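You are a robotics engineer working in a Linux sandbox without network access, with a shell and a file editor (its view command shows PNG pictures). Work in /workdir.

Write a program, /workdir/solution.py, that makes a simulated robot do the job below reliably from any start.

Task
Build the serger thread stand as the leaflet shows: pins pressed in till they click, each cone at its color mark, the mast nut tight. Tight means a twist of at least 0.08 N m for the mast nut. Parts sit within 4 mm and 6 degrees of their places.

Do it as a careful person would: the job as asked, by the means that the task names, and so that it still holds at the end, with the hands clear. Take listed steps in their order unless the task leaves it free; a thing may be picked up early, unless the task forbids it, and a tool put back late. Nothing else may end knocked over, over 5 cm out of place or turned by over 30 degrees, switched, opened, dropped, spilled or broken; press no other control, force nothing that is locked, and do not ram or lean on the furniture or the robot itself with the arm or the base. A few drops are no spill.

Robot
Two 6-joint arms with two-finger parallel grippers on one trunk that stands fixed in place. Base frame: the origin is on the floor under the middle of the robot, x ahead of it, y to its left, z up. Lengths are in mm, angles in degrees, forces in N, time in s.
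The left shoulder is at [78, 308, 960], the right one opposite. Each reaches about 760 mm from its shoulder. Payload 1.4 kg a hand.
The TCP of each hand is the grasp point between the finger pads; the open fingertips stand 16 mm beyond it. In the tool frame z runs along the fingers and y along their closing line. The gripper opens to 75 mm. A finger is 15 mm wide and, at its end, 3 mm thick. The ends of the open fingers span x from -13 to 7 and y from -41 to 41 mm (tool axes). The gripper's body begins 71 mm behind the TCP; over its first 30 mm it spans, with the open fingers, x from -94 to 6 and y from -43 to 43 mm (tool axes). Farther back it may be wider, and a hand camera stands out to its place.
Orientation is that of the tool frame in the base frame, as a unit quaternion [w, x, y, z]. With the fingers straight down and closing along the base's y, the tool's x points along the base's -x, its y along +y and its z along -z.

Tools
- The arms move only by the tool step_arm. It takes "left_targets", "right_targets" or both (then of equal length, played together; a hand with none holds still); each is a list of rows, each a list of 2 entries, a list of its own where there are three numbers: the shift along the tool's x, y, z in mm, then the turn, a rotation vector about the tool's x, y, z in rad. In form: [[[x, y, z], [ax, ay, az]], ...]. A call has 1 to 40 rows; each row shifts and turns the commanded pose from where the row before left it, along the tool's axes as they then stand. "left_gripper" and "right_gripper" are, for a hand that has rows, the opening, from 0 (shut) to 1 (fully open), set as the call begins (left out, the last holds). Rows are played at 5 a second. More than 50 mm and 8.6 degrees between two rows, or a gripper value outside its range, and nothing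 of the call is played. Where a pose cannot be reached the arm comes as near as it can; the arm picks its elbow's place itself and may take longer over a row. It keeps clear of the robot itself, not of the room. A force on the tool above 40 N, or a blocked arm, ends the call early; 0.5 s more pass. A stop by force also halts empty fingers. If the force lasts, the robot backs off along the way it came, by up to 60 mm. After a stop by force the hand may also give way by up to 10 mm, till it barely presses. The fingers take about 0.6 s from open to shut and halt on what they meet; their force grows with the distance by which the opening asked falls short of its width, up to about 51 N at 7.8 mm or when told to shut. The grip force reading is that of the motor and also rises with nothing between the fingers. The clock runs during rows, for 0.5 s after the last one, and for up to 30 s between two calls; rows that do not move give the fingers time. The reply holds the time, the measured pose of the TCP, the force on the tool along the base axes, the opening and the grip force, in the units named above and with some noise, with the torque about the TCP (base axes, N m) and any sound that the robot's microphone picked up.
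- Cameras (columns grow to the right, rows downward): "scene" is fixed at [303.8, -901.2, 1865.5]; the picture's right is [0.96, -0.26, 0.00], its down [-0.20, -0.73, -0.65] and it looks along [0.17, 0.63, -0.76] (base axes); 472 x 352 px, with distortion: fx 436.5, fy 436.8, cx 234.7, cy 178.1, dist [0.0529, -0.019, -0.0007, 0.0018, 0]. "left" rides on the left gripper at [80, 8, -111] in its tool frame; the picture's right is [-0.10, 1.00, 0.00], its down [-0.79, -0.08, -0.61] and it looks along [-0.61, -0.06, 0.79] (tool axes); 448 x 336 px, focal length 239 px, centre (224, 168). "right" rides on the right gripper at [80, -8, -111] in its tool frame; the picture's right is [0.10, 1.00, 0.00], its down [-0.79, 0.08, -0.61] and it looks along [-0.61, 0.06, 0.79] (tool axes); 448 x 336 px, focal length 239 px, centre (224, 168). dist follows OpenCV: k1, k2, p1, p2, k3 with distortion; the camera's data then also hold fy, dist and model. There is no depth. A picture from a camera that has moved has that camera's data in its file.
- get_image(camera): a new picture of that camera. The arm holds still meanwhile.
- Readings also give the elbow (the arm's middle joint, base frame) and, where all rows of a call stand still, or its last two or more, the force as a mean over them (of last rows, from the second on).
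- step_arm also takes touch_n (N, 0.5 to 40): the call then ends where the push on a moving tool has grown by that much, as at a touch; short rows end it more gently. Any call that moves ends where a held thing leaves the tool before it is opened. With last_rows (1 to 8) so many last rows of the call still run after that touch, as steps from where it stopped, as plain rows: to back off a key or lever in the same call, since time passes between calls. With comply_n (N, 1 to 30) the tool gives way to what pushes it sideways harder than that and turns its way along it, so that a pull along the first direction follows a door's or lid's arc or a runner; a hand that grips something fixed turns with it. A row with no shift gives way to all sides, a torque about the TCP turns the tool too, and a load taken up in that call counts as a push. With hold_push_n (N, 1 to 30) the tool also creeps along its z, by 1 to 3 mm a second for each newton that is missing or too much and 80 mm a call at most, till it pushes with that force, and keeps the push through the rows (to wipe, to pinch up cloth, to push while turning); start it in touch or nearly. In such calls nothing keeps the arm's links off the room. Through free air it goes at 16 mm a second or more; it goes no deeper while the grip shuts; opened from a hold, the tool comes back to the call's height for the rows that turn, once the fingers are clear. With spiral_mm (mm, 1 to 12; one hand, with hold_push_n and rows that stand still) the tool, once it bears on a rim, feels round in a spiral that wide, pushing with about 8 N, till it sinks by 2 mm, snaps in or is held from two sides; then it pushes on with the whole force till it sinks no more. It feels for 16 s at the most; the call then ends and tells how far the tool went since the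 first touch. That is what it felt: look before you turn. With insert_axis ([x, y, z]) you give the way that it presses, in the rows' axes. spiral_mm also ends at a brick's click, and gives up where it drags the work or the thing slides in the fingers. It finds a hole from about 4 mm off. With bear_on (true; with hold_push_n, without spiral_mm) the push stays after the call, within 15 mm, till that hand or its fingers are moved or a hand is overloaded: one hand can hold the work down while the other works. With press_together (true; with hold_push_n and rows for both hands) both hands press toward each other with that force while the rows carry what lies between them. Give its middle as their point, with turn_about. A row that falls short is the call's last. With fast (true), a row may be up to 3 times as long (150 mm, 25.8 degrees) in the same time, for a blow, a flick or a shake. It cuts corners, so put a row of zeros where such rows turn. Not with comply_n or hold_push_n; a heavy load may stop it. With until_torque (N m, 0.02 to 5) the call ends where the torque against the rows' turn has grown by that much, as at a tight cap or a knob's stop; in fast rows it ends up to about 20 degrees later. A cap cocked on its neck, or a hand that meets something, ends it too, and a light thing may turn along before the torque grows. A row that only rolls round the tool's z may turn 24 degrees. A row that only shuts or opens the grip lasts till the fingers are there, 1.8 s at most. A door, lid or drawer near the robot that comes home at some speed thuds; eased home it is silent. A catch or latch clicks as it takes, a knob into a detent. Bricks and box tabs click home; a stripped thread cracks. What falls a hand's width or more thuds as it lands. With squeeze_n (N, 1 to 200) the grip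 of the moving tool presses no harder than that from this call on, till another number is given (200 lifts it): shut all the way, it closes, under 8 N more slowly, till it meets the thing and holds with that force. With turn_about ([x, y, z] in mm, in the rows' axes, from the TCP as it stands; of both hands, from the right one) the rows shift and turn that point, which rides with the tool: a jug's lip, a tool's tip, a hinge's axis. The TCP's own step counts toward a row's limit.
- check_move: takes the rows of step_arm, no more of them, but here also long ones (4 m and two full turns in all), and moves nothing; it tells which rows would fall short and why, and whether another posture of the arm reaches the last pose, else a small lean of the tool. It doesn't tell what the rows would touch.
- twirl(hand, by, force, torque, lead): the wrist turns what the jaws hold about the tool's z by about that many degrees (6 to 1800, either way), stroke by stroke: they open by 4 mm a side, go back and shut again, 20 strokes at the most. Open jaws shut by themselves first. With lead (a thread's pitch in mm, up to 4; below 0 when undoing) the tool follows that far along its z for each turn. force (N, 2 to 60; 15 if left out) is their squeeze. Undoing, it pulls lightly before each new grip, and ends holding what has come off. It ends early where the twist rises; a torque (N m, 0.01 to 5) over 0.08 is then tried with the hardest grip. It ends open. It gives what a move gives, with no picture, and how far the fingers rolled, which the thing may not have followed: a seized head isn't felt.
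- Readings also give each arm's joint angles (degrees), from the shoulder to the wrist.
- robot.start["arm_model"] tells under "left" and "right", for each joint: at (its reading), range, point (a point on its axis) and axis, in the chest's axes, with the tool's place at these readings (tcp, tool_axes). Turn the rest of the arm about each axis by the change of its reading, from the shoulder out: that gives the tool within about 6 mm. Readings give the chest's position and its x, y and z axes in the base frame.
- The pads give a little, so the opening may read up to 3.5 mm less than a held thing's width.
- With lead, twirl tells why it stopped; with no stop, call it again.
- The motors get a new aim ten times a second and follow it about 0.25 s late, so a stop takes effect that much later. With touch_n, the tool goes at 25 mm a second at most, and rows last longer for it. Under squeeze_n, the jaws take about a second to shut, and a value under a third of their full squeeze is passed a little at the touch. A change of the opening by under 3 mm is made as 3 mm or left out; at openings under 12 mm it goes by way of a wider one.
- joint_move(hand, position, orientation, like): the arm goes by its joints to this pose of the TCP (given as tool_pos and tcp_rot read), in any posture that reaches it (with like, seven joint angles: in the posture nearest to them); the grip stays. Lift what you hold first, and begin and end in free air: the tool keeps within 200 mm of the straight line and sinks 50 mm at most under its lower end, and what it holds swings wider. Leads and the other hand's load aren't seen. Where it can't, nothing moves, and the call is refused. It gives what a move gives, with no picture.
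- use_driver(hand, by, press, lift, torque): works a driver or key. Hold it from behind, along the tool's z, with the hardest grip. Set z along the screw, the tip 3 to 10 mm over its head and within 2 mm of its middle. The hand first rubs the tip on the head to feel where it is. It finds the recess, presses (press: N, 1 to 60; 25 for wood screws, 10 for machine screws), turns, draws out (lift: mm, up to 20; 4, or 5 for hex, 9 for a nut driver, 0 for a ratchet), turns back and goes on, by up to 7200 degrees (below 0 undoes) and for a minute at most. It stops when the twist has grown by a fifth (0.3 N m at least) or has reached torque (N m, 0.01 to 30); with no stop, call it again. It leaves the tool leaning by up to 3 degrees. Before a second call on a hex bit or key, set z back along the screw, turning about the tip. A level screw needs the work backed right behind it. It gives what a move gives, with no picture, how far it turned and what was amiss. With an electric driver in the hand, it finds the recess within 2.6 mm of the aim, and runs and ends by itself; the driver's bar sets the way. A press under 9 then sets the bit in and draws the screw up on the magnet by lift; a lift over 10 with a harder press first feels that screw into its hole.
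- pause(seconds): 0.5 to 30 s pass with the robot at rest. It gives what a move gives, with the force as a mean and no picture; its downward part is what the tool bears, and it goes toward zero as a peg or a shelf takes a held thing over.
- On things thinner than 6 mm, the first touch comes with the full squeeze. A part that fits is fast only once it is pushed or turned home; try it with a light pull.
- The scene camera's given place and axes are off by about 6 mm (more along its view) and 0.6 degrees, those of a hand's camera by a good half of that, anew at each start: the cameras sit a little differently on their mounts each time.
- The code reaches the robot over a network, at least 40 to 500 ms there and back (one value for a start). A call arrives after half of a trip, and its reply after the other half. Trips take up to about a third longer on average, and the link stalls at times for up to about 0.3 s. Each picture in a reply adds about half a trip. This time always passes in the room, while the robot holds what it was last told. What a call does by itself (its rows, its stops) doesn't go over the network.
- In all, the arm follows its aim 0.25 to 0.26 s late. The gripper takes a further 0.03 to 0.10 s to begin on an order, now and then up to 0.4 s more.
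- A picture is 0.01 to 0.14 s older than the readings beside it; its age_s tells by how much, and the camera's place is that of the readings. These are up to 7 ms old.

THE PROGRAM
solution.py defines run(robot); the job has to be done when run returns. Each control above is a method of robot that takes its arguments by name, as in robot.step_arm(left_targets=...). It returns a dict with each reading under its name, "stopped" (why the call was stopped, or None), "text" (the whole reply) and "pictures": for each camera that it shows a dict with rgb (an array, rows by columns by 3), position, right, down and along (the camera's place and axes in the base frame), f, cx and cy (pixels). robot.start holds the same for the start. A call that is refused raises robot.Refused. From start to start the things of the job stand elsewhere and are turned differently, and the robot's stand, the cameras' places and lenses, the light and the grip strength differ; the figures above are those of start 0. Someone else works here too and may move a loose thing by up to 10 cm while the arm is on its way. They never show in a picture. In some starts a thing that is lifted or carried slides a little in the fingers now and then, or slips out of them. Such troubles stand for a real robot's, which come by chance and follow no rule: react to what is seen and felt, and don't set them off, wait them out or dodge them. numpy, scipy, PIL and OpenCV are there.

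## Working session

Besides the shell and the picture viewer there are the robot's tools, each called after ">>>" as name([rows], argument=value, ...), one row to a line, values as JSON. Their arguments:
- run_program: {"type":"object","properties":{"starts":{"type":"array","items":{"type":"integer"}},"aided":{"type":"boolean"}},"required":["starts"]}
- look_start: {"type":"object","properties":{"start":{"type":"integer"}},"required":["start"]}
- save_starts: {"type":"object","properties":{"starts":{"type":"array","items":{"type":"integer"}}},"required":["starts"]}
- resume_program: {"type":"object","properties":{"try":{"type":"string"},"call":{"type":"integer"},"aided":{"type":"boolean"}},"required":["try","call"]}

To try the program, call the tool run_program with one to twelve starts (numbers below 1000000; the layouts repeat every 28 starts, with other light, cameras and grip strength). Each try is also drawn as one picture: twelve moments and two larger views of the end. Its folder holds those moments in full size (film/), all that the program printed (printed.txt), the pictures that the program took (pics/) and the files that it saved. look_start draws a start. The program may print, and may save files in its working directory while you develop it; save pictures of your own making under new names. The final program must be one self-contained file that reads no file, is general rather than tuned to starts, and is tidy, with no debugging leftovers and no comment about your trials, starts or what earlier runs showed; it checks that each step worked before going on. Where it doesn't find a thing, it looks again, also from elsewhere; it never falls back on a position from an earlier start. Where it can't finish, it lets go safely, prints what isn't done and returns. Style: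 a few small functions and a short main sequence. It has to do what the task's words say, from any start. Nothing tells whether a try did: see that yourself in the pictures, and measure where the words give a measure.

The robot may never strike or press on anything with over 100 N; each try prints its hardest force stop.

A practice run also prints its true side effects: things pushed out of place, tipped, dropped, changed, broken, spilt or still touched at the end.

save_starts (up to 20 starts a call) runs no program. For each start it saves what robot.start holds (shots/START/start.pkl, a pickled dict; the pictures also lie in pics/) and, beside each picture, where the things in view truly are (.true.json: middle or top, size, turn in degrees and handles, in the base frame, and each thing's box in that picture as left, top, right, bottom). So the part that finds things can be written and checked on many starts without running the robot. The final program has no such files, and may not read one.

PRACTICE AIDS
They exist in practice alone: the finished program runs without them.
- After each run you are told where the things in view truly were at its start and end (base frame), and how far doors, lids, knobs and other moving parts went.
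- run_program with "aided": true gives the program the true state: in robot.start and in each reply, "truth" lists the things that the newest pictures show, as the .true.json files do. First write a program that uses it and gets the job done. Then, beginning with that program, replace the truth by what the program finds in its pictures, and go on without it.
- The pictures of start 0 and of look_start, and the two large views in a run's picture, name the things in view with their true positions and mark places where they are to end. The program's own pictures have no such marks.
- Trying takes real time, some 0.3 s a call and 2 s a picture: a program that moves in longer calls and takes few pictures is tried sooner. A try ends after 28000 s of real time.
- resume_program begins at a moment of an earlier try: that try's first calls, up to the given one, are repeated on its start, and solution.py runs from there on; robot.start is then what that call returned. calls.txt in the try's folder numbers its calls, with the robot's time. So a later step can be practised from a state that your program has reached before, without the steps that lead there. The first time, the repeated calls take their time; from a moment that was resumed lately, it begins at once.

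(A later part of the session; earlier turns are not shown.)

```bash
cd /workdir && cat src/e_plan.py src/f_do.py
```

```text
# ---------------------------------------------------------------- grasps and plans

# For each kind: the turn about its axis that leaves it the same, and where to grip it (place, width, cost).
GRIPS = {
    'pin': (15, [(shift(z=74), 11.4, 0), (shift(z=50), 11.4, .1), (shift(z=26), 11.4, .15)]),
    'holder': (15, [(shift(z=20), 39, 0)]),
    'cone': (15, [(shift(z=72), 46, 0), (shift(z=38), 52, .1), (shift(z=14), 55, .2)]),
    'mast': (90, [(shift(z=z), 18.6, cost) for z, cost in ((97, .03), (80, 0), (45, .1))]),
    'extension': (90, [(shift(z=82), 19.4, 0), (shift(z=40), 11.8, .1), (shift(z=15), 11.8, .15)]),
    'bar': (180, [(shift(0, y, 6) @ way, width, abs(y) / 600) for y in (-97, -32, 32, 97)
                  for way, width in ((turn('z', 90), 20.2), (turn('x', 90), 12), (turn('x', -90), 12))]),
    'nut': (15, [(shift(z=10), 27, 0)]),
}
SPARE = 22  # by how much the fingers open wider than a part
Grasp = namedtuple('Grasp', 'arm tool width')
Plan = namedtuple('Plan', 'score first second meeting')


def spins(kind):
    return turn('z', np.arange(0, 360, GRIPS[kind][0]))


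@functools.lru_cache(None)
def grasps(kind):
    """All tool poses in a part's frame (spin, variant), and each variant's width and cost."""
    table, part = [], Shape(SHAPES[kind])
    for (place, width, cost), back in itertools.product(GRIPS[kind][1], (0, 6, 11)):
        tools = place @ turn('y', np.arange(0, 360, 6)) @ shift(z=-back)
        gaps = part.gaps(carried(tools, np.vstack([hand_balls(width + 2, 0), (70, 0, -98, 40)])))
        table += [(tool, width, cost + back / 80) for tool in tools[gaps > 0]]
    tools, widths, costs = map(np.array, zip(*table))
    return spins(kind)[:, None] @ tools, widths, costs


def rate(arm, tools, widths, rise, part, force=0):
    """How well an arm can work at these tool poses, come to them, rise and press: up to 1; below 0 it can't."""
    q, room = arm.rough(np.array([tools, tools @ shift(z=-45), shift(z=rise) @ tools]))
    room, score = room.min(0), np.full(tools.shape[:-2], -1.)
    obstacles = [b for b in arm.obstacles(part, arm.other) if b.kind != 'leaflet']
    for width in np.unique(widths):
        some = (room > 2) & (widths == width)
        if some.any():
            gap = clearance(arm.outline(q[:, some], min(width + SPARE, 75))[0], obstacles).min(0)
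            score[some] = np.where(gap > 1, np.minimum(room[some] / 12, 1) * np.minimum(.5 + gap / 14, 1), -1)
    across = (-arm.side * apply(inv(arm.parent.pose), tools[..., None, :3, 3])[..., 0, 1]).clip(0)
    ease = 1 - .0015 * abs(q[0, ..., 4:]).sum(-1) - across / 2000 - .15 * (1 + tools[..., 2, 2])
    if force:
        ease *= np.minimum(strength(arm, q[0], tools[..., None, :3, 3]) / force, 1) ** 2
    return np.where(score > 0, score * ease, -1)


def strength(arm, q, point):
    """The downward force that the wrist can keep up without being taken for blocked."""
    torques = arm.levers(q, point)
    spare = np.where(torques > 0, LIMITS[1] - q, q - LIMITS[0]) / GIVE
    return (np.minimum(spare, 3.7) / (abs(torques) + 1e-6))[..., 3:].min(-1)


def ratings(part, pose, rise, force=0):
    """For both arms: the score of every grasp of the part at this pose."""
    tools, widths, costs = grasps(part.kind)
    return [rate(arm, pose @ tools, widths, rise, part, force) * (1 - costs) for arm in part.world.arms]


def plan_direct(part, here, there):
    tools, widths, _ = grasps(part.kind)
    for arm, a, b in zip(part.world.arms, here, there):
        scores = a.clip(0) * b.max(0).clip(0)
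        spin, k = np.unravel_index(scores.argmax(), scores.shape)
        yield Plan(np.sqrt(scores.max()), Grasp(arm, tools[spin, k], widths[k]), None, None)


def meeting(first, second, part):
    """A pose in the air at which both hands reach their grasps of the part, and how well they do."""
    world = part.world
    poses = shift(*world.random.uniform((280, -100, 930), (480, 100, 1100), (1200, 3)).T)
    poses[:, :3, :3] = Rotation.from_quat(world.random.normal(size=(1200, 4))).as_matrix()
    poses = world.trunk.pose @ poses @ shift(*-part.middle)
    reached = [g.arm.rough(np.array([poses @ g.tool, poses @ g.tool @ shift(z=-60)])) for g in (first, second)]
    score = np.min([room.min(0) for _, room in reached], axis=0).clip(None, 25) / 25 - poses[:, 2, 3] / 2000
    for k in np.argsort(-score)[:8]:
        balls = np.vstack([g.arm.outline(q[0, k], 75)[0] for g, (q, _) in zip((first, second), reached)])
        if clearance(np.vstack([balls, carried(poses[k], part.balls())]), first.arm.obstacles(part, second.arm)) > 19:
            return score[k], poses[k]
    return -1, None


def plan_handover(part, here, there):
    tools, widths, _ = grasps(part.kind)
    random, wide = part.world.random, min(widths.max() + SPARE, 75)
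    swept = Shape(hand(widths.min()) + fingers(wide))
    for giver, a, b in zip(part.world.arms, here, there[::-1]):
        if min(a.max(), b.max()) <= 0:
            continue
        i, j = (random.choice(np.flatnonzero(s.max(0) > 0), 2500) for s in (a, b))
        firsts, seconds = tools[a.argmax(0)[i], i], tools[random.integers(len(tools), size=2500), j]
        apart = shift(z=np.array([[0], [0], [45]])) @ inv(firsts) @ seconds @ shift(z=np.array([[0], [-45], [0]]))
        gap = swept.gaps(carried(apart, np.vstack([hand_balls(w, -giver.side) for w in (widths.min(), wide)]))).min(0)
        scores = np.sqrt(a.max(0)[i] * b.max(0)[j]) * np.minimum(.3 + gap / 15, 1) * (gap > 1)
        for k in np.argsort(-scores)[:30]:
            if scores[k] > 0:
                first, second = Grasp(giver, firsts[k], widths[i[k]]), Grasp(giver.other, seconds[k], widths[j[k]])
                ease, pose = meeting(first, second, part)
                yield Plan(.7 * scores[k] * min(ease + .3, 1), first, second, pose)


def plan(part, here, there, enough=.45):
    """The best way to take a part from one place to another, with one hand or from hand to hand."""
    best = max(plan_direct(part, here, there), key=lambda p: p.score)
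    if best.score < enough:
        best = max([best, *plan_handover(part, here, there)], key=lambda p: p.score)
    return best


def rests(part):
    """Free places on the mat, between the arms, where a part can be put down."""
    world, lies = part.world, part.kind in ('pin', 'mast', 'extension')
    middle = world.trunk.pose[:2, 3] + (400, 0)
    others = [b for b in world.present() if b is not part and b.kind not in ('mat', 'ground', 'hand')]
    spots = grid(np.arange(-140, 141, 10), np.arange(-380, 381, 20))
    poses = shift(*spots.T) @ (shift(z=part.high[0]) @ turn('x', 90) if lies else shift()) @ shift(z=-part.middle[2] * lies)
    gaps = clearance(carried(poses, part.balls() + (0, 0, 0, 20)), others)
    costs = np.where(gaps > -5, norm(spots - middle, axis=1) - 5 * gaps, np.inf)
    for _ in range(6):
        k = costs.argmin()
        if costs[k] < np.inf:
            yield poses[k]
        costs[norm(spots - spots[k], axis=1) < 70] = np.inf


def plan_relay(part, here, there):
    """The best place to put a part down on its way, and the plan to get it there."""
    options = [(0, None, None)]
    for rest in rests(part):
        middle = ratings(part, rest, 30)
        second = plan(part, middle, there)
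        if second.score > options[-1][0]:
            first = plan(part, here, middle)
            options = sorted(options + [(min(first.score, second.score), first, rest)], key=lambda o: o[0])
        if options[-1][0] > .5:
            break
    return options[-1]


# ---------------------------------------------------------------- handling

# How a part goes on: how far above its seat it meets its mate, the sink that proves that it is in, the force
# for feeling that, the greatest force for pressing it home, and by how many degrees it is turned to and fro.
Fit = namedtuple('Fit', 'rim sink probe press yaw')
FITS = {'pin': Fit(12, 4.5, 7, 34, 0), 'holder': Fit(80, 8, 2, 4, 0), 'cone': Fit(76, 8, 2, 5, 0),
        'mast': Fit(22, 7, 4, 12, 2), 'extension': Fit(20, 7, 4, 12, 2), 'bar': Fit(22, 7, 2, 8, 3),
        'nut': Fit(4, 2, 2, 3, 8)}


def look(arm, *loose):
    """Takes a picture and updates the map. What the fingers hold may have slid between them."""
    world, shot = arm.world, arm.snap()
    held = [a.load for a in world.arms if a.load]
    for part in held:
        A = adjoint(inv(part.local))
        world.cov[part.slot, part.slot] += A @ spread((1.2, .1, 1.2), (.2, 1.5, .2)) @ A.T
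    for part in set(loose) & set(world.parts) - set(held):
        world.cov[part.slot, part.slot] += spread(.3, .4)
    loose = list(dict.fromkeys([*held, *loose]))
    world.update(shot, arm.camera, [b for b in world.fixed + world.parts if b.known and b not in loose], loose)
    return shot


def seize(grasp, part):
    """Closes in on a part, looking on the way, and grips it."""
    arm = grasp.arm
    arm.grip(min(grasp.width + SPARE, 75))
    arm.travel(part.pose @ grasp.tool @ shift(z=-55))
    for back in (20, 0):
        look(arm, part)
        arm.line(part.pose @ grasp.tool @ shift(z=-back))
        arm.settle(part.pose @ grasp.tool @ shift(z=-back))
    look(arm, part)
    arm.settle(part.pose @ grasp.tool, 1.5)
    arm.grip(0)
    if abs(arm.opening + 1 - grasp.width) > 4.5:
        raise Trouble('missed the ' + part.kind)


def hold(arm, part):
    part.put(part.pose, spread(1.2, 1.5), arm)
    arm.load = part


def let_go(arm):
    arm.grip(min(arm.opening + SPARE, 75))
    arm.load, arm.trim = None, np.zeros(6)
    arm.line(arm.pose @ shift(z=-50))


def fetch(part, how):
    """Picks a part up and, if the plan says so, hands it over. Returns the arm that holds it."""
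    arm = how.first.arm
    arm.other.park()
    seize(how.first, part)
    hold(arm, part)
    arm.line(shift(z=35) @ arm.pose, 7)
    look(arm)
    if how.second:
        arm.travel(how.meeting @ inv(part.local))
        look(arm)
        seize(how.second, part)
        hold(arm.other, part)
        let_go(arm)
        arm.park()
        arm = arm.other
        look(arm)
    return arm


def best_spin(arm, pose, rise, force=0):
    """Of the poses that are the same for the held part, the one that suits the arm best."""
    part = arm.load
    poses = pose @ spins(part.kind)
    scores = rate(arm, poses @ inv(part.local), np.full(len(poses), arm.opening), rise, part, force)
    if scores.max() <= 0:
        raise Trouble('cannot bring the %s to its place' % part.kind)
    return inv(pose) @ poses[scores.argmax()]


class Mating:
    """The moves that put a held part onto or into its host."""

    def __init__(self, arm, host, seat):
        self.arm, self.part, self.host, self.fit = arm, arm.load, host, FITS[arm.load.kind]
        self.seat, self.offset = seat @ best_spin(arm, host.pose @ seat, self.fit.rim + 10, self.fit.press), (0, 0)

    def tool(self, height, lean=(0, 0, 0)):
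        rim = self.host.pose @ self.seat @ shift(*self.offset, self.fit.rim)
        return rim @ twist(np.r_[0, 0, 0, np.radians(lean)]) @ shift(z=height - self.fit.rim) @ inv(self.part.local)

    def height(self):
        return (inv(self.host.pose @ self.seat) @ self.part.pose)[2, 3]

    def stray(self, mm):
        self.offset = self.arm.world.random.normal(size=2).clip(-2, 2) * mm

    def hover(self):
        self.arm.approach(self.tool(self.fit.rim + 4), self.part.local[:3, 3])

    def push(self, heights, force, rock=0.):
        """Pushes the part to these heights, rocking it by some degrees."""
        a = np.arange(len(heights)) * np.pi / 3
        leans = np.c_[np.cos(a), np.sin(a), self.fit.yaw * np.sin(a * .75)] * rock
        leans[-1] = 0
        point = (self.host.pose @ self.seat)[:3, 3] + (0, 0, self.fit.rim)
        force = min(force, strength(self.arm, self.arm.rough(self.tool(0))[0], point))
        return self.arm.follow([self.tool(h, lean) for h, lean in zip(heights, leans)], force, point)

    def engage(self):
        """Feels for the hole at the spot that the camera gives, then around it."""
        rim, sink = self.fit.rim, self.fit.sink
        self.arm.travel(self.tool(rim + 25))
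        look(self.arm, self.host)
        self.arm.line(self.tool(rim + 12))
        for k in range(24):
            self.stray(min(.25 * k, 1.8))
            if k % 3 == 0:
                self.hover()
                look(self.arm, self.host)
            self.hover()
            self.push(rim + np.array([2, 0, -2]), 0)
            self.push(np.linspace(rim - 2, rim - sink - 2, 10), self.fit.probe, .7)
            if self.height() < rim - sink:
                return
        raise Trouble('the %s does not go on' % self.part.kind)

    def lower(self):
        """Slides the part down, easing it off and aside where it catches, and presses until it clicks or is home."""
        for k in range(25):
            before = self.height()
            if before < 8:
                break
            self.push(np.linspace(before, max(before - 18, 0), 9), self.fit.probe, .5)
            if self.height() > before - 2:
                self.stray(1.2)
                self.push([self.height() + 3] * 5 + [self.height() + 1, self.height() - 1], 0)
        for force in np.r_[np.arange(10, self.fit.press, 5), [self.fit.press] * 3]:
            text = self.push([max(self.height() - 4, 0)] * 14, force, 1.2)
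            if 'snap' in text or self.part.kind != 'pin' and self.height() < 2.5:
                self.push([self.height()] * 5, 0)
                return
        self.push([self.height()] * 5, 0)
        raise Trouble('the %s does not go home' % self.part.kind)


def put_down(arm, rest):
    part = arm.load
    rest = rest @ best_spin(arm, rest, 30)
    arm.travel(shift(z=30) @ rest @ inv(part.local))
    look(arm)
    arm.line(shift(z=12) @ rest @ inv(part.local))
    arm.approach(shift(z=5) @ rest @ inv(part.local), part.local[:3, 3], 1.5)
    arm.follow([shift(z=z) @ rest @ inv(part.local) for z in (3, 1, 0, -1, -2, -2)], 1, rest[:3, 3])
    part.put(rest, spread((3, 3, .5), 2))
    let_go(arm)
    look(arm, part)


def bring(parts, goal):
    """Gets the handiest of these parts into a hand that can take it to the goal."""
    fit = FITS[parts[0].kind]
    there = ratings(parts[0], goal, fit.rim + 10, fit.press)
    options = [(part, ratings(part, part.pose, 30)) for part in parts]
    part, here = max(options, key=lambda o: max(p.score for p in plan_direct(*o, there)) + .2 * np.max(o[1]))
    how = plan(part, here, there)
    if how.score < .6 and (how.score < .3 or part.kind in ('holder', 'cone')):
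        score, first, rest = plan_relay(part, here, there)
        if score > how.score + .12:
            put_down(fetch(part, first), rest)
            how = plan(part, ratings(part, part.pose, 30), there)
    if how.score <= 0:
        raise Trouble('cannot reach the ' + part.kind)
    return fetch(part, how)


def install(parts, host, seat):
    arm = bring(parts, host.pose @ seat)
    part, mating = arm.load, Mating(arm, host, seat)
    mating.engage()
    mating.lower()
    part.put(host.pose @ mating.seat, spread(.7, .7))
    let_go(arm)
    look(arm, part)
    part.done = True
    return part


def heading(T):
    """By how many degrees a bar is turned from the board's y."""
    return (np.degrees(np.arctan2(T[1, 0], T[0, 0])) + 90) % 180 - 90


def plan_strokes(nut, seat):
    """The grasp that turns the nut farthest in one go, at the start of its stroke, and the stroke's angle."""
    tools, widths, _ = grasps('nut')
    options = []
    for arm, scores in zip(nut.world.arms, ratings(nut, seat, 12)):
        worst = scores
        for steps in range(1, 9):
            worst = np.minimum(worst, np.roll(scores, steps, 0))
            spin, k = np.unravel_index(worst.argmax(), worst.shape)
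            options.append((worst.max() * steps ** .7, Grasp(arm, tools[spin, k], widths[k]), steps * GRIPS['nut'][0]))
    score, grasp, angle = max(options, key=lambda o: o[0])
    if score <= 0:
        raise Trouble('cannot reach the nut to turn it')
    return grasp, angle


def look_at_top(arm, nut, bar):
    """The mast has play: it sways and turns with the nut."""
    for part, doubt in ((nut, spread(1.2, .5)), (bar, spread((1.5, 1.5, .3), (.7, .7, 3)))):
        arm.world.cov[part.slot, part.slot] += doubt
    look(arm, nut, bar)


def tighten(nut, bar):
    """Screws the nut down in strokes until its twist has risen twice, and sets the bar straight again."""
    seat = shift(*bar.pose[:3, 3]) @ shift(z=bar.high[2])
    (arm, grasp, _), angle = plan_strokes(nut, seat)
    arm.other.park()
    arm.grip(27 + SPARE)
    arm.travel(seat @ shift(z=12) @ grasp @ shift(z=-45))
    look_at_top(arm, nut, bar)
    arm.line(seat @ shift(z=14) @ grasp)
    twists, tight = [], 0
    for k in range(int(11 * 360 / angle)):
        height = np.clip(nut.pose[2, 3] - seat[2, 3], 0, 7)
        tool = lambda degrees, rise=0: seat @ turn('z', degrees) @ shift(z=height + rise) @ grasp
        arm.approach(tool(0), inv(grasp)[:3, 3], 1.5)
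        arm.grip(0, 25)
        if arm.opening < 22:
            raise Trouble('missed the nut')
        with contextlib.suppress(Trouble):
            arm.follow(tool(np.linspace(0, -angle, angle // 5 + 1)), 2, seat[:3, 3])
        twists.append(arm.torque[2])
        tight = tight + 1 if height < 1.2 and twists[-1] > np.median(twists[:8]) + .08 else 0
        end = -angle
        for _ in range(3 * (tight > 1)):
            look_at_top(arm, nut, bar)
            end += np.clip(-1.5 - heading(bar.pose), 0, 8)
            arm.follow([tool(end)] * 2, 1, seat[:3, 3])
        arm.grip(27 + SPARE)
        arm.follow(tool(np.linspace(end, 0, angle // 6), 9))
        if k % 2 == 0 or tight > 1:
            look_at_top(arm, nut, bar)
        if tight > 1 and abs(heading(bar.pose) + 1.5) < 3:
            arm.trim = np.zeros(6)
            arm.line(arm.pose @ shift(z=-50))
            return
    raise Trouble('the nut does not get tight')
```

```bash
cd /workdir && cat src/x_dbg.py src/x_log.py src/x_exp.py src/x_run.py build.sh brief.py mont.py tools.py t7.py
```

```text
# ---- development only
import pickle, time, sys, types, glob, os, traceback
from PIL import Image
np.set_printoptions(precision=2, suppress=True, linewidth=200)
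NAMES = {'cone holder': 'holder', 'serger cone': 'cone', 'spool pin': 'pin', 'steel mast': 'mast', 'mast extension': 'extension',
         'thread guide bar': 'bar', 'mast nut': 'nut'}
COUNT = [0]
def deg(T):
    return untwist(T) * [1, 1, 1, 57.3, 57.3, 57.3]
def overlay(world, shot, tag=''):
    im = cv2.resize(shot.rgb, None, fx=2, fy=2, interpolation=cv2.INTER_CUBIC)
    for b in world.present():
        if b.kind in ('hand', 'ground', 'leaflet'): continue
        p = world.visible(shot.pose, b)[0]
        for u, v in (pixels(apply(inv(shot.pose) @ b.pose, p)) + .5) * 2 - .5:
            cv2.circle(im, (int(u * 16), int(v * 16)), 9, (255, 0, 0) if b.parent is None else (0, 255, 0), -1, cv2.LINE_AA, 4)
    im = np.ascontiguousarray(im[::-1, ::-1]); cv2.putText(im, '%d %s' % (COUNT[0], tag), (5, 25), 0, .8, (255, 255, 0), 2)
    Image.fromarray(im).save('o%03d.jpg' % COUNT[0], quality=88); COUNT[0] += 1

class Proxy:
    def __init__(self, robot, n=0): self._r, self.start, self.Refused, self.n, self.last = robot, robot.start, robot.Refused, n, robot.start
    def __getattr__(self, k):
        def f(**a):
            r = getattr(self._r, k)(**a); self.n += 1
            if 't' in r: self.last = r
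            odd = [l for l in r['text'].split('\n') if k != 'get_image' and not l.startswith(('left', 'right', 'chest', 't:', 'stops so', 'stopped in', 'truth')) and l.strip()]
            if odd or r.get('stopped'): print('      #%d %s: %s | %s' % (self.n, k, r.get('stopped'), ' '.join(odd)[:300]))
            return r
        return f

class Pick(pickle.Pickler):
    def persistent_id(self, o):
        if isinstance(o, Proxy): return 'robot'
        if isinstance(o, type) and globals().get(o.__name__) is o: return 'class ' + o.__name__
def checkpoint(w, tag):
    n = w.arms[0].robot.n
    with open('ck%04d.pkl' % n, 'wb') as f: Pick(f).dump((w, COUNT[0]))
    print('CHECKPOINT', n, tag, 't', w.arms[0].robot.last['t'])
def restore(robot, folder, n):
    proxy = Proxy(robot, n)
    class U(pickle.Unpickler):
        def persistent_load(self, k): return proxy if k == 'robot' else globals()[k[6:]]
    w, COUNT[0] = U(open('/workdir/runs/%s/ck%04d.pkl' % (folder, n), 'rb')).load()
    return w

def wrap(owner, name, after=None, before=None):
    get = (lambda: owner[name]) if isinstance(owner, dict) else (lambda: getattr(owner, name))
    f = get()
    def g(*a, **k):
        s = before(*a, **k) if before else None
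        r = f(*a, **k)
        if after: after(r, s, *a, **k)
        return r
    if isinstance(owner, dict): owner[name] = g
    else: setattr(owner, name, g)

def _look(shot, s, arm, *loose):
    w = arm.world; bs = list(dict.fromkeys(w.fixed + list(loose) + [a.load for a in w.arms if a.load]))
    print('  look', COUNT[0], '#%d' % arm.robot.n, arm.name, 'tool', deg(inv(s[0]) @ arm.pose), ' '.join('%s %.2f' % (b.kind, b.match) for b in bs if b.match is not None),
          *['| %s %s' % (b.kind, deg(inv(s[1][b]) @ b.local)) for b in bs if b not in w.fixed and b in s[1]])
    overlay(w, shot, arm.name)
wrap(globals(), 'look', _look, lambda arm, *l: (arm.pose, {b: b.local for b in arm.world.parts}))
def _rel(m): return deg(inv(m.host.pose @ m.seat) @ m.part.pose)
wrap(Mating, 'hover', lambda r, s, m: print('    hover', np.array(m.offset), _rel(m), 'calls', m.arm.robot.n - s, 'trim', m.arm.trim), lambda m: m.arm.robot.n)
wrap(Mating, 'push', lambda r, s, m, h, f, rock=0: print('    push #%d to %.1f with %.0f:' % (m.arm.robot.n, h[-1], f), _rel(m), 'F', m.arm.force, 'open', m.arm.opening))
wrap(globals(), 'seize', lambda r, s, g, p: print('   seized', p.kind, 'width', g.arm.opening, 'of', g.width, 'miss', deg(inv(p.pose @ g.tool) @ g.arm.pose)))
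def _gr(g, p): return '%s at %s dir %s w %.0f' % (g.arm.name, g.tool[:3, 3].round(), g.tool[:3, 2], g.width) if g else ''
wrap(globals(), 'fetch', None, lambda p, how: print(' fetch', p.kind, p.pose[:3, 3].round(), 'score %.2f' % how.score, _gr(how.first, p), '->', _gr(how.second, p), '' if how.meeting is None else how.meeting[:3, 3].round()))
wrap(globals(), 'put_down', None, lambda arm, rest: print(' put down at', rest[:3, 3]))
wrap(globals(), 'plan_strokes', lambda r, s, nut, seat: print(' strokes', _gr(r[0], nut), r[1]))
wrap(globals(), 'look_at_top', lambda r, s, arm, nut, bar: print('    top: nut', nut.pose[:3, 3], 'bar', bar.pose[:3, 3], 'heading %.1f' % heading(bar.pose)))
def _follow(r, s, arm, poses, force=0, point=0):
    if len(poses) > 8 and force == 2 and not arm.load: print('    stroke #%d torque' % arm.robot.n, arm.torque, 'miss', deg(inv(poses[-1]) @ arm.pose), 'open', arm.opening)
wrap(Arm, 'follow', _follow)

def setup(robot):
    robot = Proxy(robot); w = World(); tr = robot.start['truth']
    m = [t for t in tr if t['name'] == 'steel mast'][0]['centre']; w.o = o = np.array([m[0] + 65, m[1] + 240, 751.])
    w.trunk = Body(w, 'trunk', shift(*-o), spread(3, .3))
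    w.arms = [Arm(w, robot, w.trunk, n) for n in ('left', 'right')]
    w.fixed = [Body(w, k, shift(), spread(0, 0)) for k in ('mat', 'racks', 'base')]
    g = Body(w, 'ground', shift(), spread(0, 0)); Shape.__init__(g, [box((-205, 600), (-700, 700), (-60, TABLE), 500), box((-175, 175), (-420, 420), (-60, -.2), 500), box((-100-o[0], 165-o[0]), (-460-o[1], 460-o[1]), (-200, 110), 500)])
    g = Body(w, 'leaflet', shift(), spread(0, 0)); Shape.__init__(g, [box((230, 600), (-400, 220), (TABLE, 300), 500)])
    w.parts = []; seen = set()
    for t in tr:
        k = NAMES.get(t['name'])
        if k in (None, 'pin', 'extension') or (k, tuple(t['centre'])) in seen: continue
        seen.add((k, tuple(t['centre']))); h = Shape(SHAPES[k]).high[2]; c = t['centre'] - o
        T = shift(*c) @ turn('z', t['yaw'] + 90 if k == 'bar' else 0)
        if k == 'cone' and t['tilt'] > 5: T = T @ turn('z', (t['yaw'] % 180) - 90)
        if t['tilt'] > 5: T = T @ (turn('y', t['tilt']) if c[0] > 170 else turn('x', t['tilt']))
        w.parts.append(Body(w, k, T @ shift(z=-h / 2), spread((.7, .7, .3), (.1, .1, 1 if k == 'bar' else .1) if t['tilt'] < 5 else 4)))
    w.parts += [Body(w, 'pin', shift(*xy, 2), spread(.3, .3)) for xy in RACK] + [Body(w, 'extension', shift(*BLOCKS['extension']), spread(.3, .3))]
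    for arm in w.arms:
        f = Body(w, 'fingers', shift(), spread(0, 0), arm); Shape.__init__(f, fingers(75))
        s = Shot(robot.start['pictures'][arm.name]['rgb'])
        for _ in range(2): w.update(s, arm.camera, [f], [])
        f.known = False
    for arm in w.arms:
        s = arm.side
        for tg, tilt in (((0, s * 230, 0), 15), ((30, s * 120, 0), 30)):
            for d in (300, 260, 220):
                T = aimed(arm, tg, d + 40, tilt)
                if arm.rough(T)[1] > 4: break
            else: continue
            arm.travel(T); look(arm)
        arm.park()
    return w

def aimed(arm, target, dist=260, tilt=25, dyaw=0):
    root = (arm.parent.pose @ arm.root)[:3, 3]; yaw = np.degrees(np.arctan2(target[1] - root[1], target[0] - root[0])) + dyaw
    R = turn('z', yaw) @ turn('y', -tilt) @ DOWN @ arm.camera.local
    R[:3, 3] = np.array(target) - R[:3, :3] @ (0, -.25 * dist, dist)
    return R @ inv(arm.camera.local)

def todo(w, k): return [p for p in w.parts if p.kind == k and not p.done]
def get(w, k): return [p for p in w.parts if p.kind == k][0]

def run(robot):
    w = setup(robot); base = w.fixed[2]; ys = [-56, 56, -138, 138]
    try:
        pins = [install(todo(w, 'pin'), base, shift(ROW, y, DECK - 12)) for y in ys]; checkpoint(w, 'pins')
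        for pin in pins: install(todo(w, 'holder'), pin, shift(z=12))
        checkpoint(w, 'holders')
        for pin in pins: install(sorted(todo(w, 'cone'), key=lambda p: p.pose[0, 3])[:1], pin, shift(z=15.9))
        checkpoint(w, 'cones')
        mast = install(todo(w, 'mast'), base, shift(ROW, 0, 22))
        ext = install(todo(w, 'extension'), mast, shift(z=90)); checkpoint(w, 'ext')
        bar = install(todo(w, 'bar'), ext, inv(ext.pose) @ shift(*ext.pose[:3, 3]) @ shift(z=89.8)); checkpoint(w, 'bar')
        nut = install(todo(w, 'nut'), ext, shift(z=107.8)); checkpoint(w, 'nut')
        tighten(nut, bar)
        for arm in w.arms: arm.park()
        print('ALL DONE')
    except Trouble: traceback.print_exc(file=sys.stdout)
    for _ in range(2500): print(end=' ')
#!/bin/bash
cd /workdir; cat src/[a-e]_*.py src/f_*.py "$@" > solution.py; python -m py_compile solution.py
import sys,re,glob
for d in sorted(glob.glob('runs/%s*'%sys.argv[1])):
    print('==',d); out=''
    for l in open(d+'/printed.txt'):
        if l.startswith(' fetch'): m=re.search(r'fetch (\w+).*score (\S+) (.)',l); out+='\n %s %s %s%s:'%(m[1],m[2],m[3],'>' if re.search(r'-> [lr]',l) else '')
        elif l.startswith('    push'):
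            m=re.search(r'to (\S+) with (\d+): \[(.*?)\]',l)
            if int(m[2]): out+=' %s@%.0f'%(m[2],float(m[3].split()[2]))
        elif 'snap' in l: out+=' SNAP'
        elif l.startswith('    stroke'): out+=' %.2f'%float(re.search(r'torque \[(.*?)\]',l)[1].split(',')[2])
        elif l.startswith('    top'): m=re.search(r'nut \[(.*?)\].*heading (\S+)',l); out+=' (%.1f %s)'%(float(m[1].split()[2])-213.8,m[2])
        elif l.startswith('  look'): last=l.split()[1]
        elif l.startswith(('   seized',)): out+=' o'+last
        elif l.startswith(('    hover','CHECK')) or not l.strip(): pass
        else: out+='\n   '+l.strip()[:170]
    print(out)
import sys,glob
from tools import *
d=sys.argv[1]; ids=[int(a) for a in sys.argv[3:]]; cols=int(sys.argv[2])
ims=[np.array(Image.open(glob.glob(f'runs/{d}*/o{i:03d}.jpg')[0])) for i in ids]
g=grid(ims,cols)
if g.shape[1]>1900: g=cv2.resize(g,None,fx=1900/g.shape[1],fy=1900/g.shape[1],interpolation=cv2.INTER_AREA)
save(g,'a')
import pickle, json, numpy as np, cv2
from PIL import Image
def load(s): return pickle.load(open(f'/workdir/shots/{s}/start.pkl','rb'))
def up(a,k): return cv2.resize(a,None,fx=k,fy=k,interpolation=cv2.INTER_CUBIC)
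def save(a,n): Image.fromarray(a).save(f'/workdir/v/{n}.png')
def grid(ims,cols):
    h=max(i.shape[0] for i in ims); w=max(i.shape[1] for i in ims)
    rows=(len(ims)+cols-1)//cols
    o=np.zeros((rows*h,cols*w,3),np.uint8)
    for k,i in enumerate(ims): o[k//cols*h:k//cols*h+i.shape[0],k%cols*w:k%cols*w+i.shape[1]]=i
    return o
def truth(s):
    out={}
    for c in ('scene','left','right'):
        for t in json.load(open(f'/workdir/shots/{s}/pics/000_{c}.true.json'))['things']:
            out[(t['name'],tuple(t.get('centre',t.get('top'))))]=t
    return [out[k] for k in sorted(out)]
def origin(s):
    for t in truth(s):
        if t['name']=='steel mast': return np.array([t['centre'][0]+65,t['centre'][1]+240,751.])
def proj(c,P):
    d=np.asarray(P,float)-c['position']; z=d@c['along']; x=d@c['right']/z; y=d@c['down']/z
    if c.get('dist') is not None:
        k1,k2,p1,p2,k3=c['dist']; r=x*x+y*y; g=1+k1*r+k2*r*r
        x,y=x*g+2*p1*x*y+p2*(r+2*x*x),y*g+p1*(r+2*y*y)+2*p2*x*y
    return np.stack([c['cx']+c['f']*x,c['cy']+c.get('fy',c['f'])*y],-1)
def rect(c,x0,x1,y0,y1,z,k=1):
    X,Y=np.meshgrid(np.arange(x1,x0,-1/k),np.arange(y1,y0,-1/k),indexing='ij')
    uv=proj(c,np.stack([X,Y,X*0+z],-1)).astype(np.float32)-.5
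    return cv2.remap(c['rgb'],uv[...,0],uv[...,1],cv2.INTER_CUBIC)
import sys,time
exec(''.join(open('src/'+f).read() for f in ('a_geo.py','b_shapes.py','c_map.py','d_arm.py','e_plan.py','x_dbg.py')))
import tools as tl
class R: pass
def mk(s):
    r=R(); r.start=tl.load(s); o=tl.origin(s); w=World()
    w.trunk=Body(w,'trunk',shift(*-o),spread(3,.3)); w.arms=[Arm(w,r,w.trunk,n) for n in ('left','right')]
    w.fixed=[Body(w,k,shift(),spread(0,0)) for k in ('mat','racks','base')]
    g=Body(w,'ground',shift(),spread(0,0)); Shape.__init__(g,[box((-205,600),(-700,700),(-60,TABLE),500),box((-175,175),(-420,420),(-60,0),500),box((-100-o[0],165-o[0]),(-460-o[1],460-o[1]),(-200,110),500)])
    w.parts=[]
    for t in tl.truth(s):
        k=NAMES.get(t['name'])
        if k in (None,'pin','extension'): continue
        h=Shape(SHAPES[k]).high[2]; c=t['centre']-o
        T=shift(*c)@turn('z',t['yaw']+90 if k=='bar' else 0)
        if t['tilt']>5: T=T@(turn('y',t['tilt']) if c[0]>170 else turn('x',t['tilt']))
        w.parts.append(Body(w,k,T@shift(z=-h/2),spread(0,0)))
    w.parts+=[Body(w,'pin',shift(*xy,2),spread(0,0)) for xy in RACK]+[Body(w,'extension',shift(*BLOCKS['extension']),spread(0,0))]
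    return w
def desc(p):
    if p is None: return 'NONE'
    return '%.2f %s%s'%(p.score,p.first.arm.name[0],'>' if p.second else '')
if __name__=='__main__':
  for s in map(int,sys.argv[1:]):
    w=mk(s); t0=time.time(); out=[]
    ys=[-56,56,-138,138]
    jobs=[('pin',shift(ROW,y,DECK-12),20,30) for y in ys]+[('holder',shift(ROW,y,DECK),90,0) for y in ys]+[('cone',shift(ROW,y,DECK+4),86,0) for y in ys]+[('mast',shift(ROW,0,22),32,0),('extension',shift(ROW,0,112),30,0),('bar',shift(ROW,0,201.8),32,0),('nut',shift(ROW,0,213.8),20,0)]
    for kind,goal,rise,force in jobs:
        free=[p for p in w.parts if p.kind==kind and not p.done]
        if kind=='cone': free=sorted(free,key=lambda p:p.pose[0,3])[:1]
        there=ratings(free[0],goal,rise,force)
        opts=[(p,ratings(p,p.pose,30)) for p in free]
        p,here=max(opts,key=lambda o:(max(q.score for q in plan_direct(o[0],o[1],there)),max(h.max() for h in o[1])))
        pl=plan(p,here,there); txt=desc(pl)
        if pl.score<.35:
            sc,f,rest=plan_relay(p,here,there); txt+=' (here %.2f %.2f there %.2f %.2f; relay %.2f %s)'%(here[0].max(),here[1].max(),there[0].max(),there[1].max(),sc,desc(f))
        out.append(kind[0]+' '+txt); p.local=goal; p.done=True
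    print(s,'%.0fs'%(time.time()-t0),' | '.join(out),flush=True)
```

```bash
cd /workdir && ls runs runs/019* | head -80; head -c 6000 runs/019_start0/printed.txt
```

```text
runs:
002_start1
004_start0
005_start0
005_start25
005_start7
006_start25
007_start25
007_start3
008_start25
009_start17
009_start25
010_start17
010_start25
011_start25
012_start19
012_start25
013_start0
013_start25
014_start25
015_start25
016_start25
017_start25
018_start25
019_start0
019_start5

runs/019_start0:
calls.txt
film
film.png
o000.jpg
o001.jpg
o002.jpg
o003.jpg
o004.jpg
o005.jpg
o006.jpg
o007.jpg
o008.jpg
o009.jpg
o010.jpg
o011.jpg
o012.jpg
o013.jpg
o014.jpg
o015.jpg
o016.jpg
pics
printed.txt
solution.py

runs/019_start5:
calls.txt
film
film.png
o000.jpg
o001.jpg
o002.jpg
o003.jpg
o004.jpg
o005.jpg
o006.jpg
o007.jpg
o008.jpg
o009.jpg
o010.jpg
o011.jpg
o012.jpg
o013.jpg
o014.jpg
o015.jpg
o016.jpg
pics
printed.txt
solution.py
  look 0 #3 left tool [ 0.88  1.19  1.48  0.36  1.28 -0.78] mat 0.95 racks 0.95 base 0.93
  look 1 #5 left tool [ 1.28  2.11  2.38 -0.26  0.23 -0.13] mat 0.94 racks 0.90 base 0.93
  look 2 #9 right tool [ 4.36  3.58 -2.77  0.26  0.89 -2.23] mat 0.71 racks 0.74 base 0.89
  look 3 #11 right tool [ 0.12 -1.03  1.18  0.31  0.13 -0.33] mat 0.92 racks 0.70 base 0.90
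 fetch pin [-70. 227.   2.] score 0.81 right at [ 0.  0. 74.] dir [ 0.57  0.57 -0.59] w 11 ->  
  look 4 #15 right tool [ 8.99 -0.74  3.96  0.17  0.87 -0.65] mat 0.76 racks 0.78 base 0.90 pin 0.79 | pin [ 0.   -0.06 -0.17 -0.01 -0.09  0.01]
  look 5 #19 right tool [ 0.07  1.6  -0.26 -0.16  0.02 -0.23] mat 0.92 racks 0.84 base 0.94 pin 0.81 | pin [-0.02 -0.01 -0.03  0.13  0.02  0.01]
  look 6 #24 right tool [ 1.17 -0.06  0.47 -0.02  0.14 -0.07] mat 0.88 racks 0.89 base 0.89 pin 0.82 | pin [-0.05  0.01  0.05  0.07  0.03  0.02]
   seized pin width 10.6 of 11.4 miss [ 2.08 -0.98  0.07 -0.12  0.48  0.05]
  look 7 #30 right tool [ 1.33  2.41  0.27 -0.18  0.19 -0.18] mat 0.91 racks 0.84 base 1.00 pin 0.64 | pin [-0.76 -1.95  0.88 -0.18  0.01  0.06]
  look 8 #32 right tool [-1.59 -2.51  2.24 -0.12  0.87  0.31] mat 0.91 racks 0.81 base 0.84 pin 0.64 | pin [ 0.32  0.2   0.15  0.32 -0.41 -0.01]
    hover [0. 0.] [-1.11  0.93 13.2   0.1   0.38  0.09] calls 3 trim [-0.05 -0.04 -0.48  0.18  0.15 -0.01]
  look 9 #37 right tool [-0.54 -1.35 -1.25  0.25 -0.02  0.11] mat 0.89 racks 0.85 base 0.88 pin 0.76 | pin [-0.94 -0.87 -0.36 -0.1   0.21  0.03]
    hover [0. 0.] [ 1.38  0.41 18.97 -0.21 -0.46  0.11] calls 3 trim [-0.11  0.07 -0.23 -0.05  0.2   0.14]
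    push #41 to 10.0 with 0: [ 1.51  0.48 12.55  0.06 -0.53  0.12] F [1.7 0.4 1.3] open 10.6
    push #42 to 5.5 with 7: [ 3.21 -0.36 14.88  0.56 -0.94  0.09] F [3.6 0.  9.1] open 10.6
    hover [-0.27 -0.06] [-0.17  0.21 14.63  0.2   0.06 -0.03] calls 2 trim [-0.11 -0.14 -0.36  0.14  0.01 -0.07]
    push #45 to 10.0 with 0: [-0.16 -0.19 12.34  0.15  0.05  0.06] F [ 0.9 -1.   1.4] open 10.6
    push #46 to 5.5 with 7: [ 1.55 -1.55 15.29  0.22 -0.66 -0.05] F [7.5 0.7 8.3] open 10.6
    hover [ 0.08 -0.4 ] [-0.34 -0.92 16.19 -0.04 -0.07 -0.04] calls 1 trim [-0.07 -0.02 -0.56  0.26  0.02 -0.05]
    push #48 to 10.0 with 0: [ 0.95 -0.57 12.66 -0.16 -0.34  0.  ] F [ 1.5 -0.2  1.2] open 10.6
    push #49 to 5.5 with 7: [ 2.48 -1.9  15.04  0.07 -0.68 -0.  ] F [ 3.7 -0.6  8.1] open 10.6
    hover [ 0.71 -0.14] [ 0.92 -0.73 16.53 -0.04 -0.06 -0.03] calls 3 trim [-0.07  0.02 -0.38  0.06  0.01  0.02]
  look 10 #53 right tool [ 0.13 -1.42 -1.37  0.31  0.11  0.16] mat 0.93 racks 0.75 base 0.85 pin 0.77 | pin [ 1.4   1.56 -0.21  1.23 -1.08 -0.02]
    hover [ 0.71 -0.14] [ 1.23  0.39 16.61 -0.03 -0.09  0.2 ] calls 2 trim [-0.11 -0.03 -0.08 -0.05  0.18 -0.01]
    push #56 to 10.0 with 0: [ 0.22 -0.13 11.43  0.01  0.07  0.12] F [ 0.5 -0.2  1.4] open 10.6
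    push #57 to 5.5 with 7: [ 1.58 -0.65  8.58 -0.   -0.41  0.09] F [3.6 0.5 8. ] open 10.6
    hover [ 0.02 -1.74] [ 0.74 -1.45 16.04  0.04 -0.19 -0.2 ] calls 2 trim [-0.13 -0.04 -0.64  0.62  0.   -0.34]
    push #60 to 10.0 with 0: [-0.52 -1.38 12.29  0.17  0.13  0.06] F [-3.5 -0.9  1.9] open 10.6
    push #61 to 5.5 with 7: [ 0.74 -4.33 14.68 -0.1  -0.37  0.02] F [-6.6 -0.8  7.3] open 10.6
    hover [-0.7  -0.82] [-1.09 -1.33 14.09 -0.1   0.2   0.08] calls 1 trim [-0.12 -0.23 -0.44  0.44  0.05 -0.22]
    push #63 to 10.0 with 0: [-0.55 -0.03 11.88 -0.03  0.05  0.22] F [ 2.5 -0.2  0.4] open 10.6
    push #64 to 5.5 with 7: [ 1.13 -2.23  9.28 -0.34 -0.51  0.34] F [4.4 0.7 6.6] open 10.6
    hover [-3.    0.65] [-5.69  1.92 27.96  0.65  0.29 -0.28] calls 3 trim [-0.16 -0.63 -0.11  0.56  0.17  0.25]
  look 11 #68 right tool [ 0.17 -1.25 -0.63  0.27  0.03  0.06] mat 0.81 racks 0.79 base 0.87 pin 0.75 | pin [-0.25 -0.22  0.49  0.3  -0.28  0.  ]
    hover [-3.    0.65] [-3.31  0.86 16.43  0.12  0.03 -0.05] calls 3 trim [-0.07 -0.1  -0.19 -0.09  0.03  0.14]
    push #72 to 10.0 with 0: [-0.72  1.26 12.46  0.11 -0.33 -0.18] F [-0.5  0.6  0.6] open 10.6
    push #73 to 5.5 with 7: [ 1.33 -0.88  9.28 -0.34 -0.91 -0.01] F [4.1 0.5 7.5] open 10.6
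    hover [0.04 1.23] [-0.89  2.42 14.64  0.17  0.25  0.2 ] calls 3 trim [-0.14 -0.04 -0.57  0.35  0.07 -0.03]
    push #77 to 10.0 with 0: [ 0.51  1.8  13.39  0.37 -0.14 -0.17] F [ 8.2 -0.1  3.8] open 10.6
    push #78 to 5.5 with 7: [ 1.74 -0.58  9.73 -0.1  -0.2  -0.1 ] F [4.5 0.3 7.2] open 10.6
    hover [1.59 0.12] [ 2.31 -0.94 17.88 -0.05 -0.08 -0.08] calls 3 trim [-0.14 -0.03 -0.6   0.37  0.18 -0.11]
    push #82 to 10.0 with 0: [ 4.36 -0.51 13.05 -0.03 -0.64  0.06] F [3.8 0.  1.5] open 10.6
    push #83 to 5.5 with 7: [ 5.76 -1.66 15.56  0.05 -1.    0.09] F [ 3.4 -0.9  8.7] open 10.6
    hover [-0.74  1.42] [-1.    0.8  14.94 -0.06  0.02 -0.05] calls 3 trim [-0.15 -0.07 -0.48  0.45  0.17 -0.23]
  look 12 #87 right tool [ 0.48 -0.67 -0.69  0.11  0.03  0.14] mat 0.95 racks 0.88 base 0.86 pin 0.84 | pin [-0.85 -0.91 -0.27 -0.31  0.31  0.05]
    hover [-0.74  1.42] [-1.1   2.65 16.14 -0.05 -0.07  0.16] calls 3 trim [-0.24  0.03 -0.79  0.6   0.1  -0.19]
    push #91 to 10.0 with 0: [ 0.06  1.29 12.84 -0.14 -0.19  0.12] F [ 1.1 -0.2  0.2] open 10.6
    push #92 to 5.5 with 7: [ 1.74  0.36 15.1   0.36 -0.71  0.06] F [-1.  -0.7  7.8] open 10.6
    hover [2.93 0.45] [ 2.5   0.6  13.99  0.22  0.2   0.17] calls 3 trim [-0.19 -0.36  0.02  0.06  0.15 -0.27]
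    push #96 to 10.0 with 0: [ 5.6   0.84 12.91  0.16 -0.58  0.21] F [9.1 1.  1.2] open 10.6
    push #97 to 5.5 with 7: [ 7.2  -0.22 15.23  0.12 -1.21  0.29] F [3.8 0.6 9.3] open 10.6
    hover [0.69 0.13] [ 2.31 -0.84 20.48 -0.11 -0.46  0.2 ] calls 3 trim [-0.08 -0.12 -0.19  0.02  0.   -0.13]
    push #101 to 10.0 with 0: [ 2.43  0.84 12.77  0.05 -0.55  0.12] F [ 0.9 -0.8  1.4] open 10.6
    push #102 to 5.5 with 7: [ 4.24 -0.37 15.36  0.27 -0.78  0.14] F [3.8 0.  8.4] open 10.6
    hover [1.17 2.23] [ 1.17  1.75 16.98 -0.08  0.01 -0.07] calls 2 trim [-0.11 -0.18  0.04 -0.16 -0.   -0.1
```

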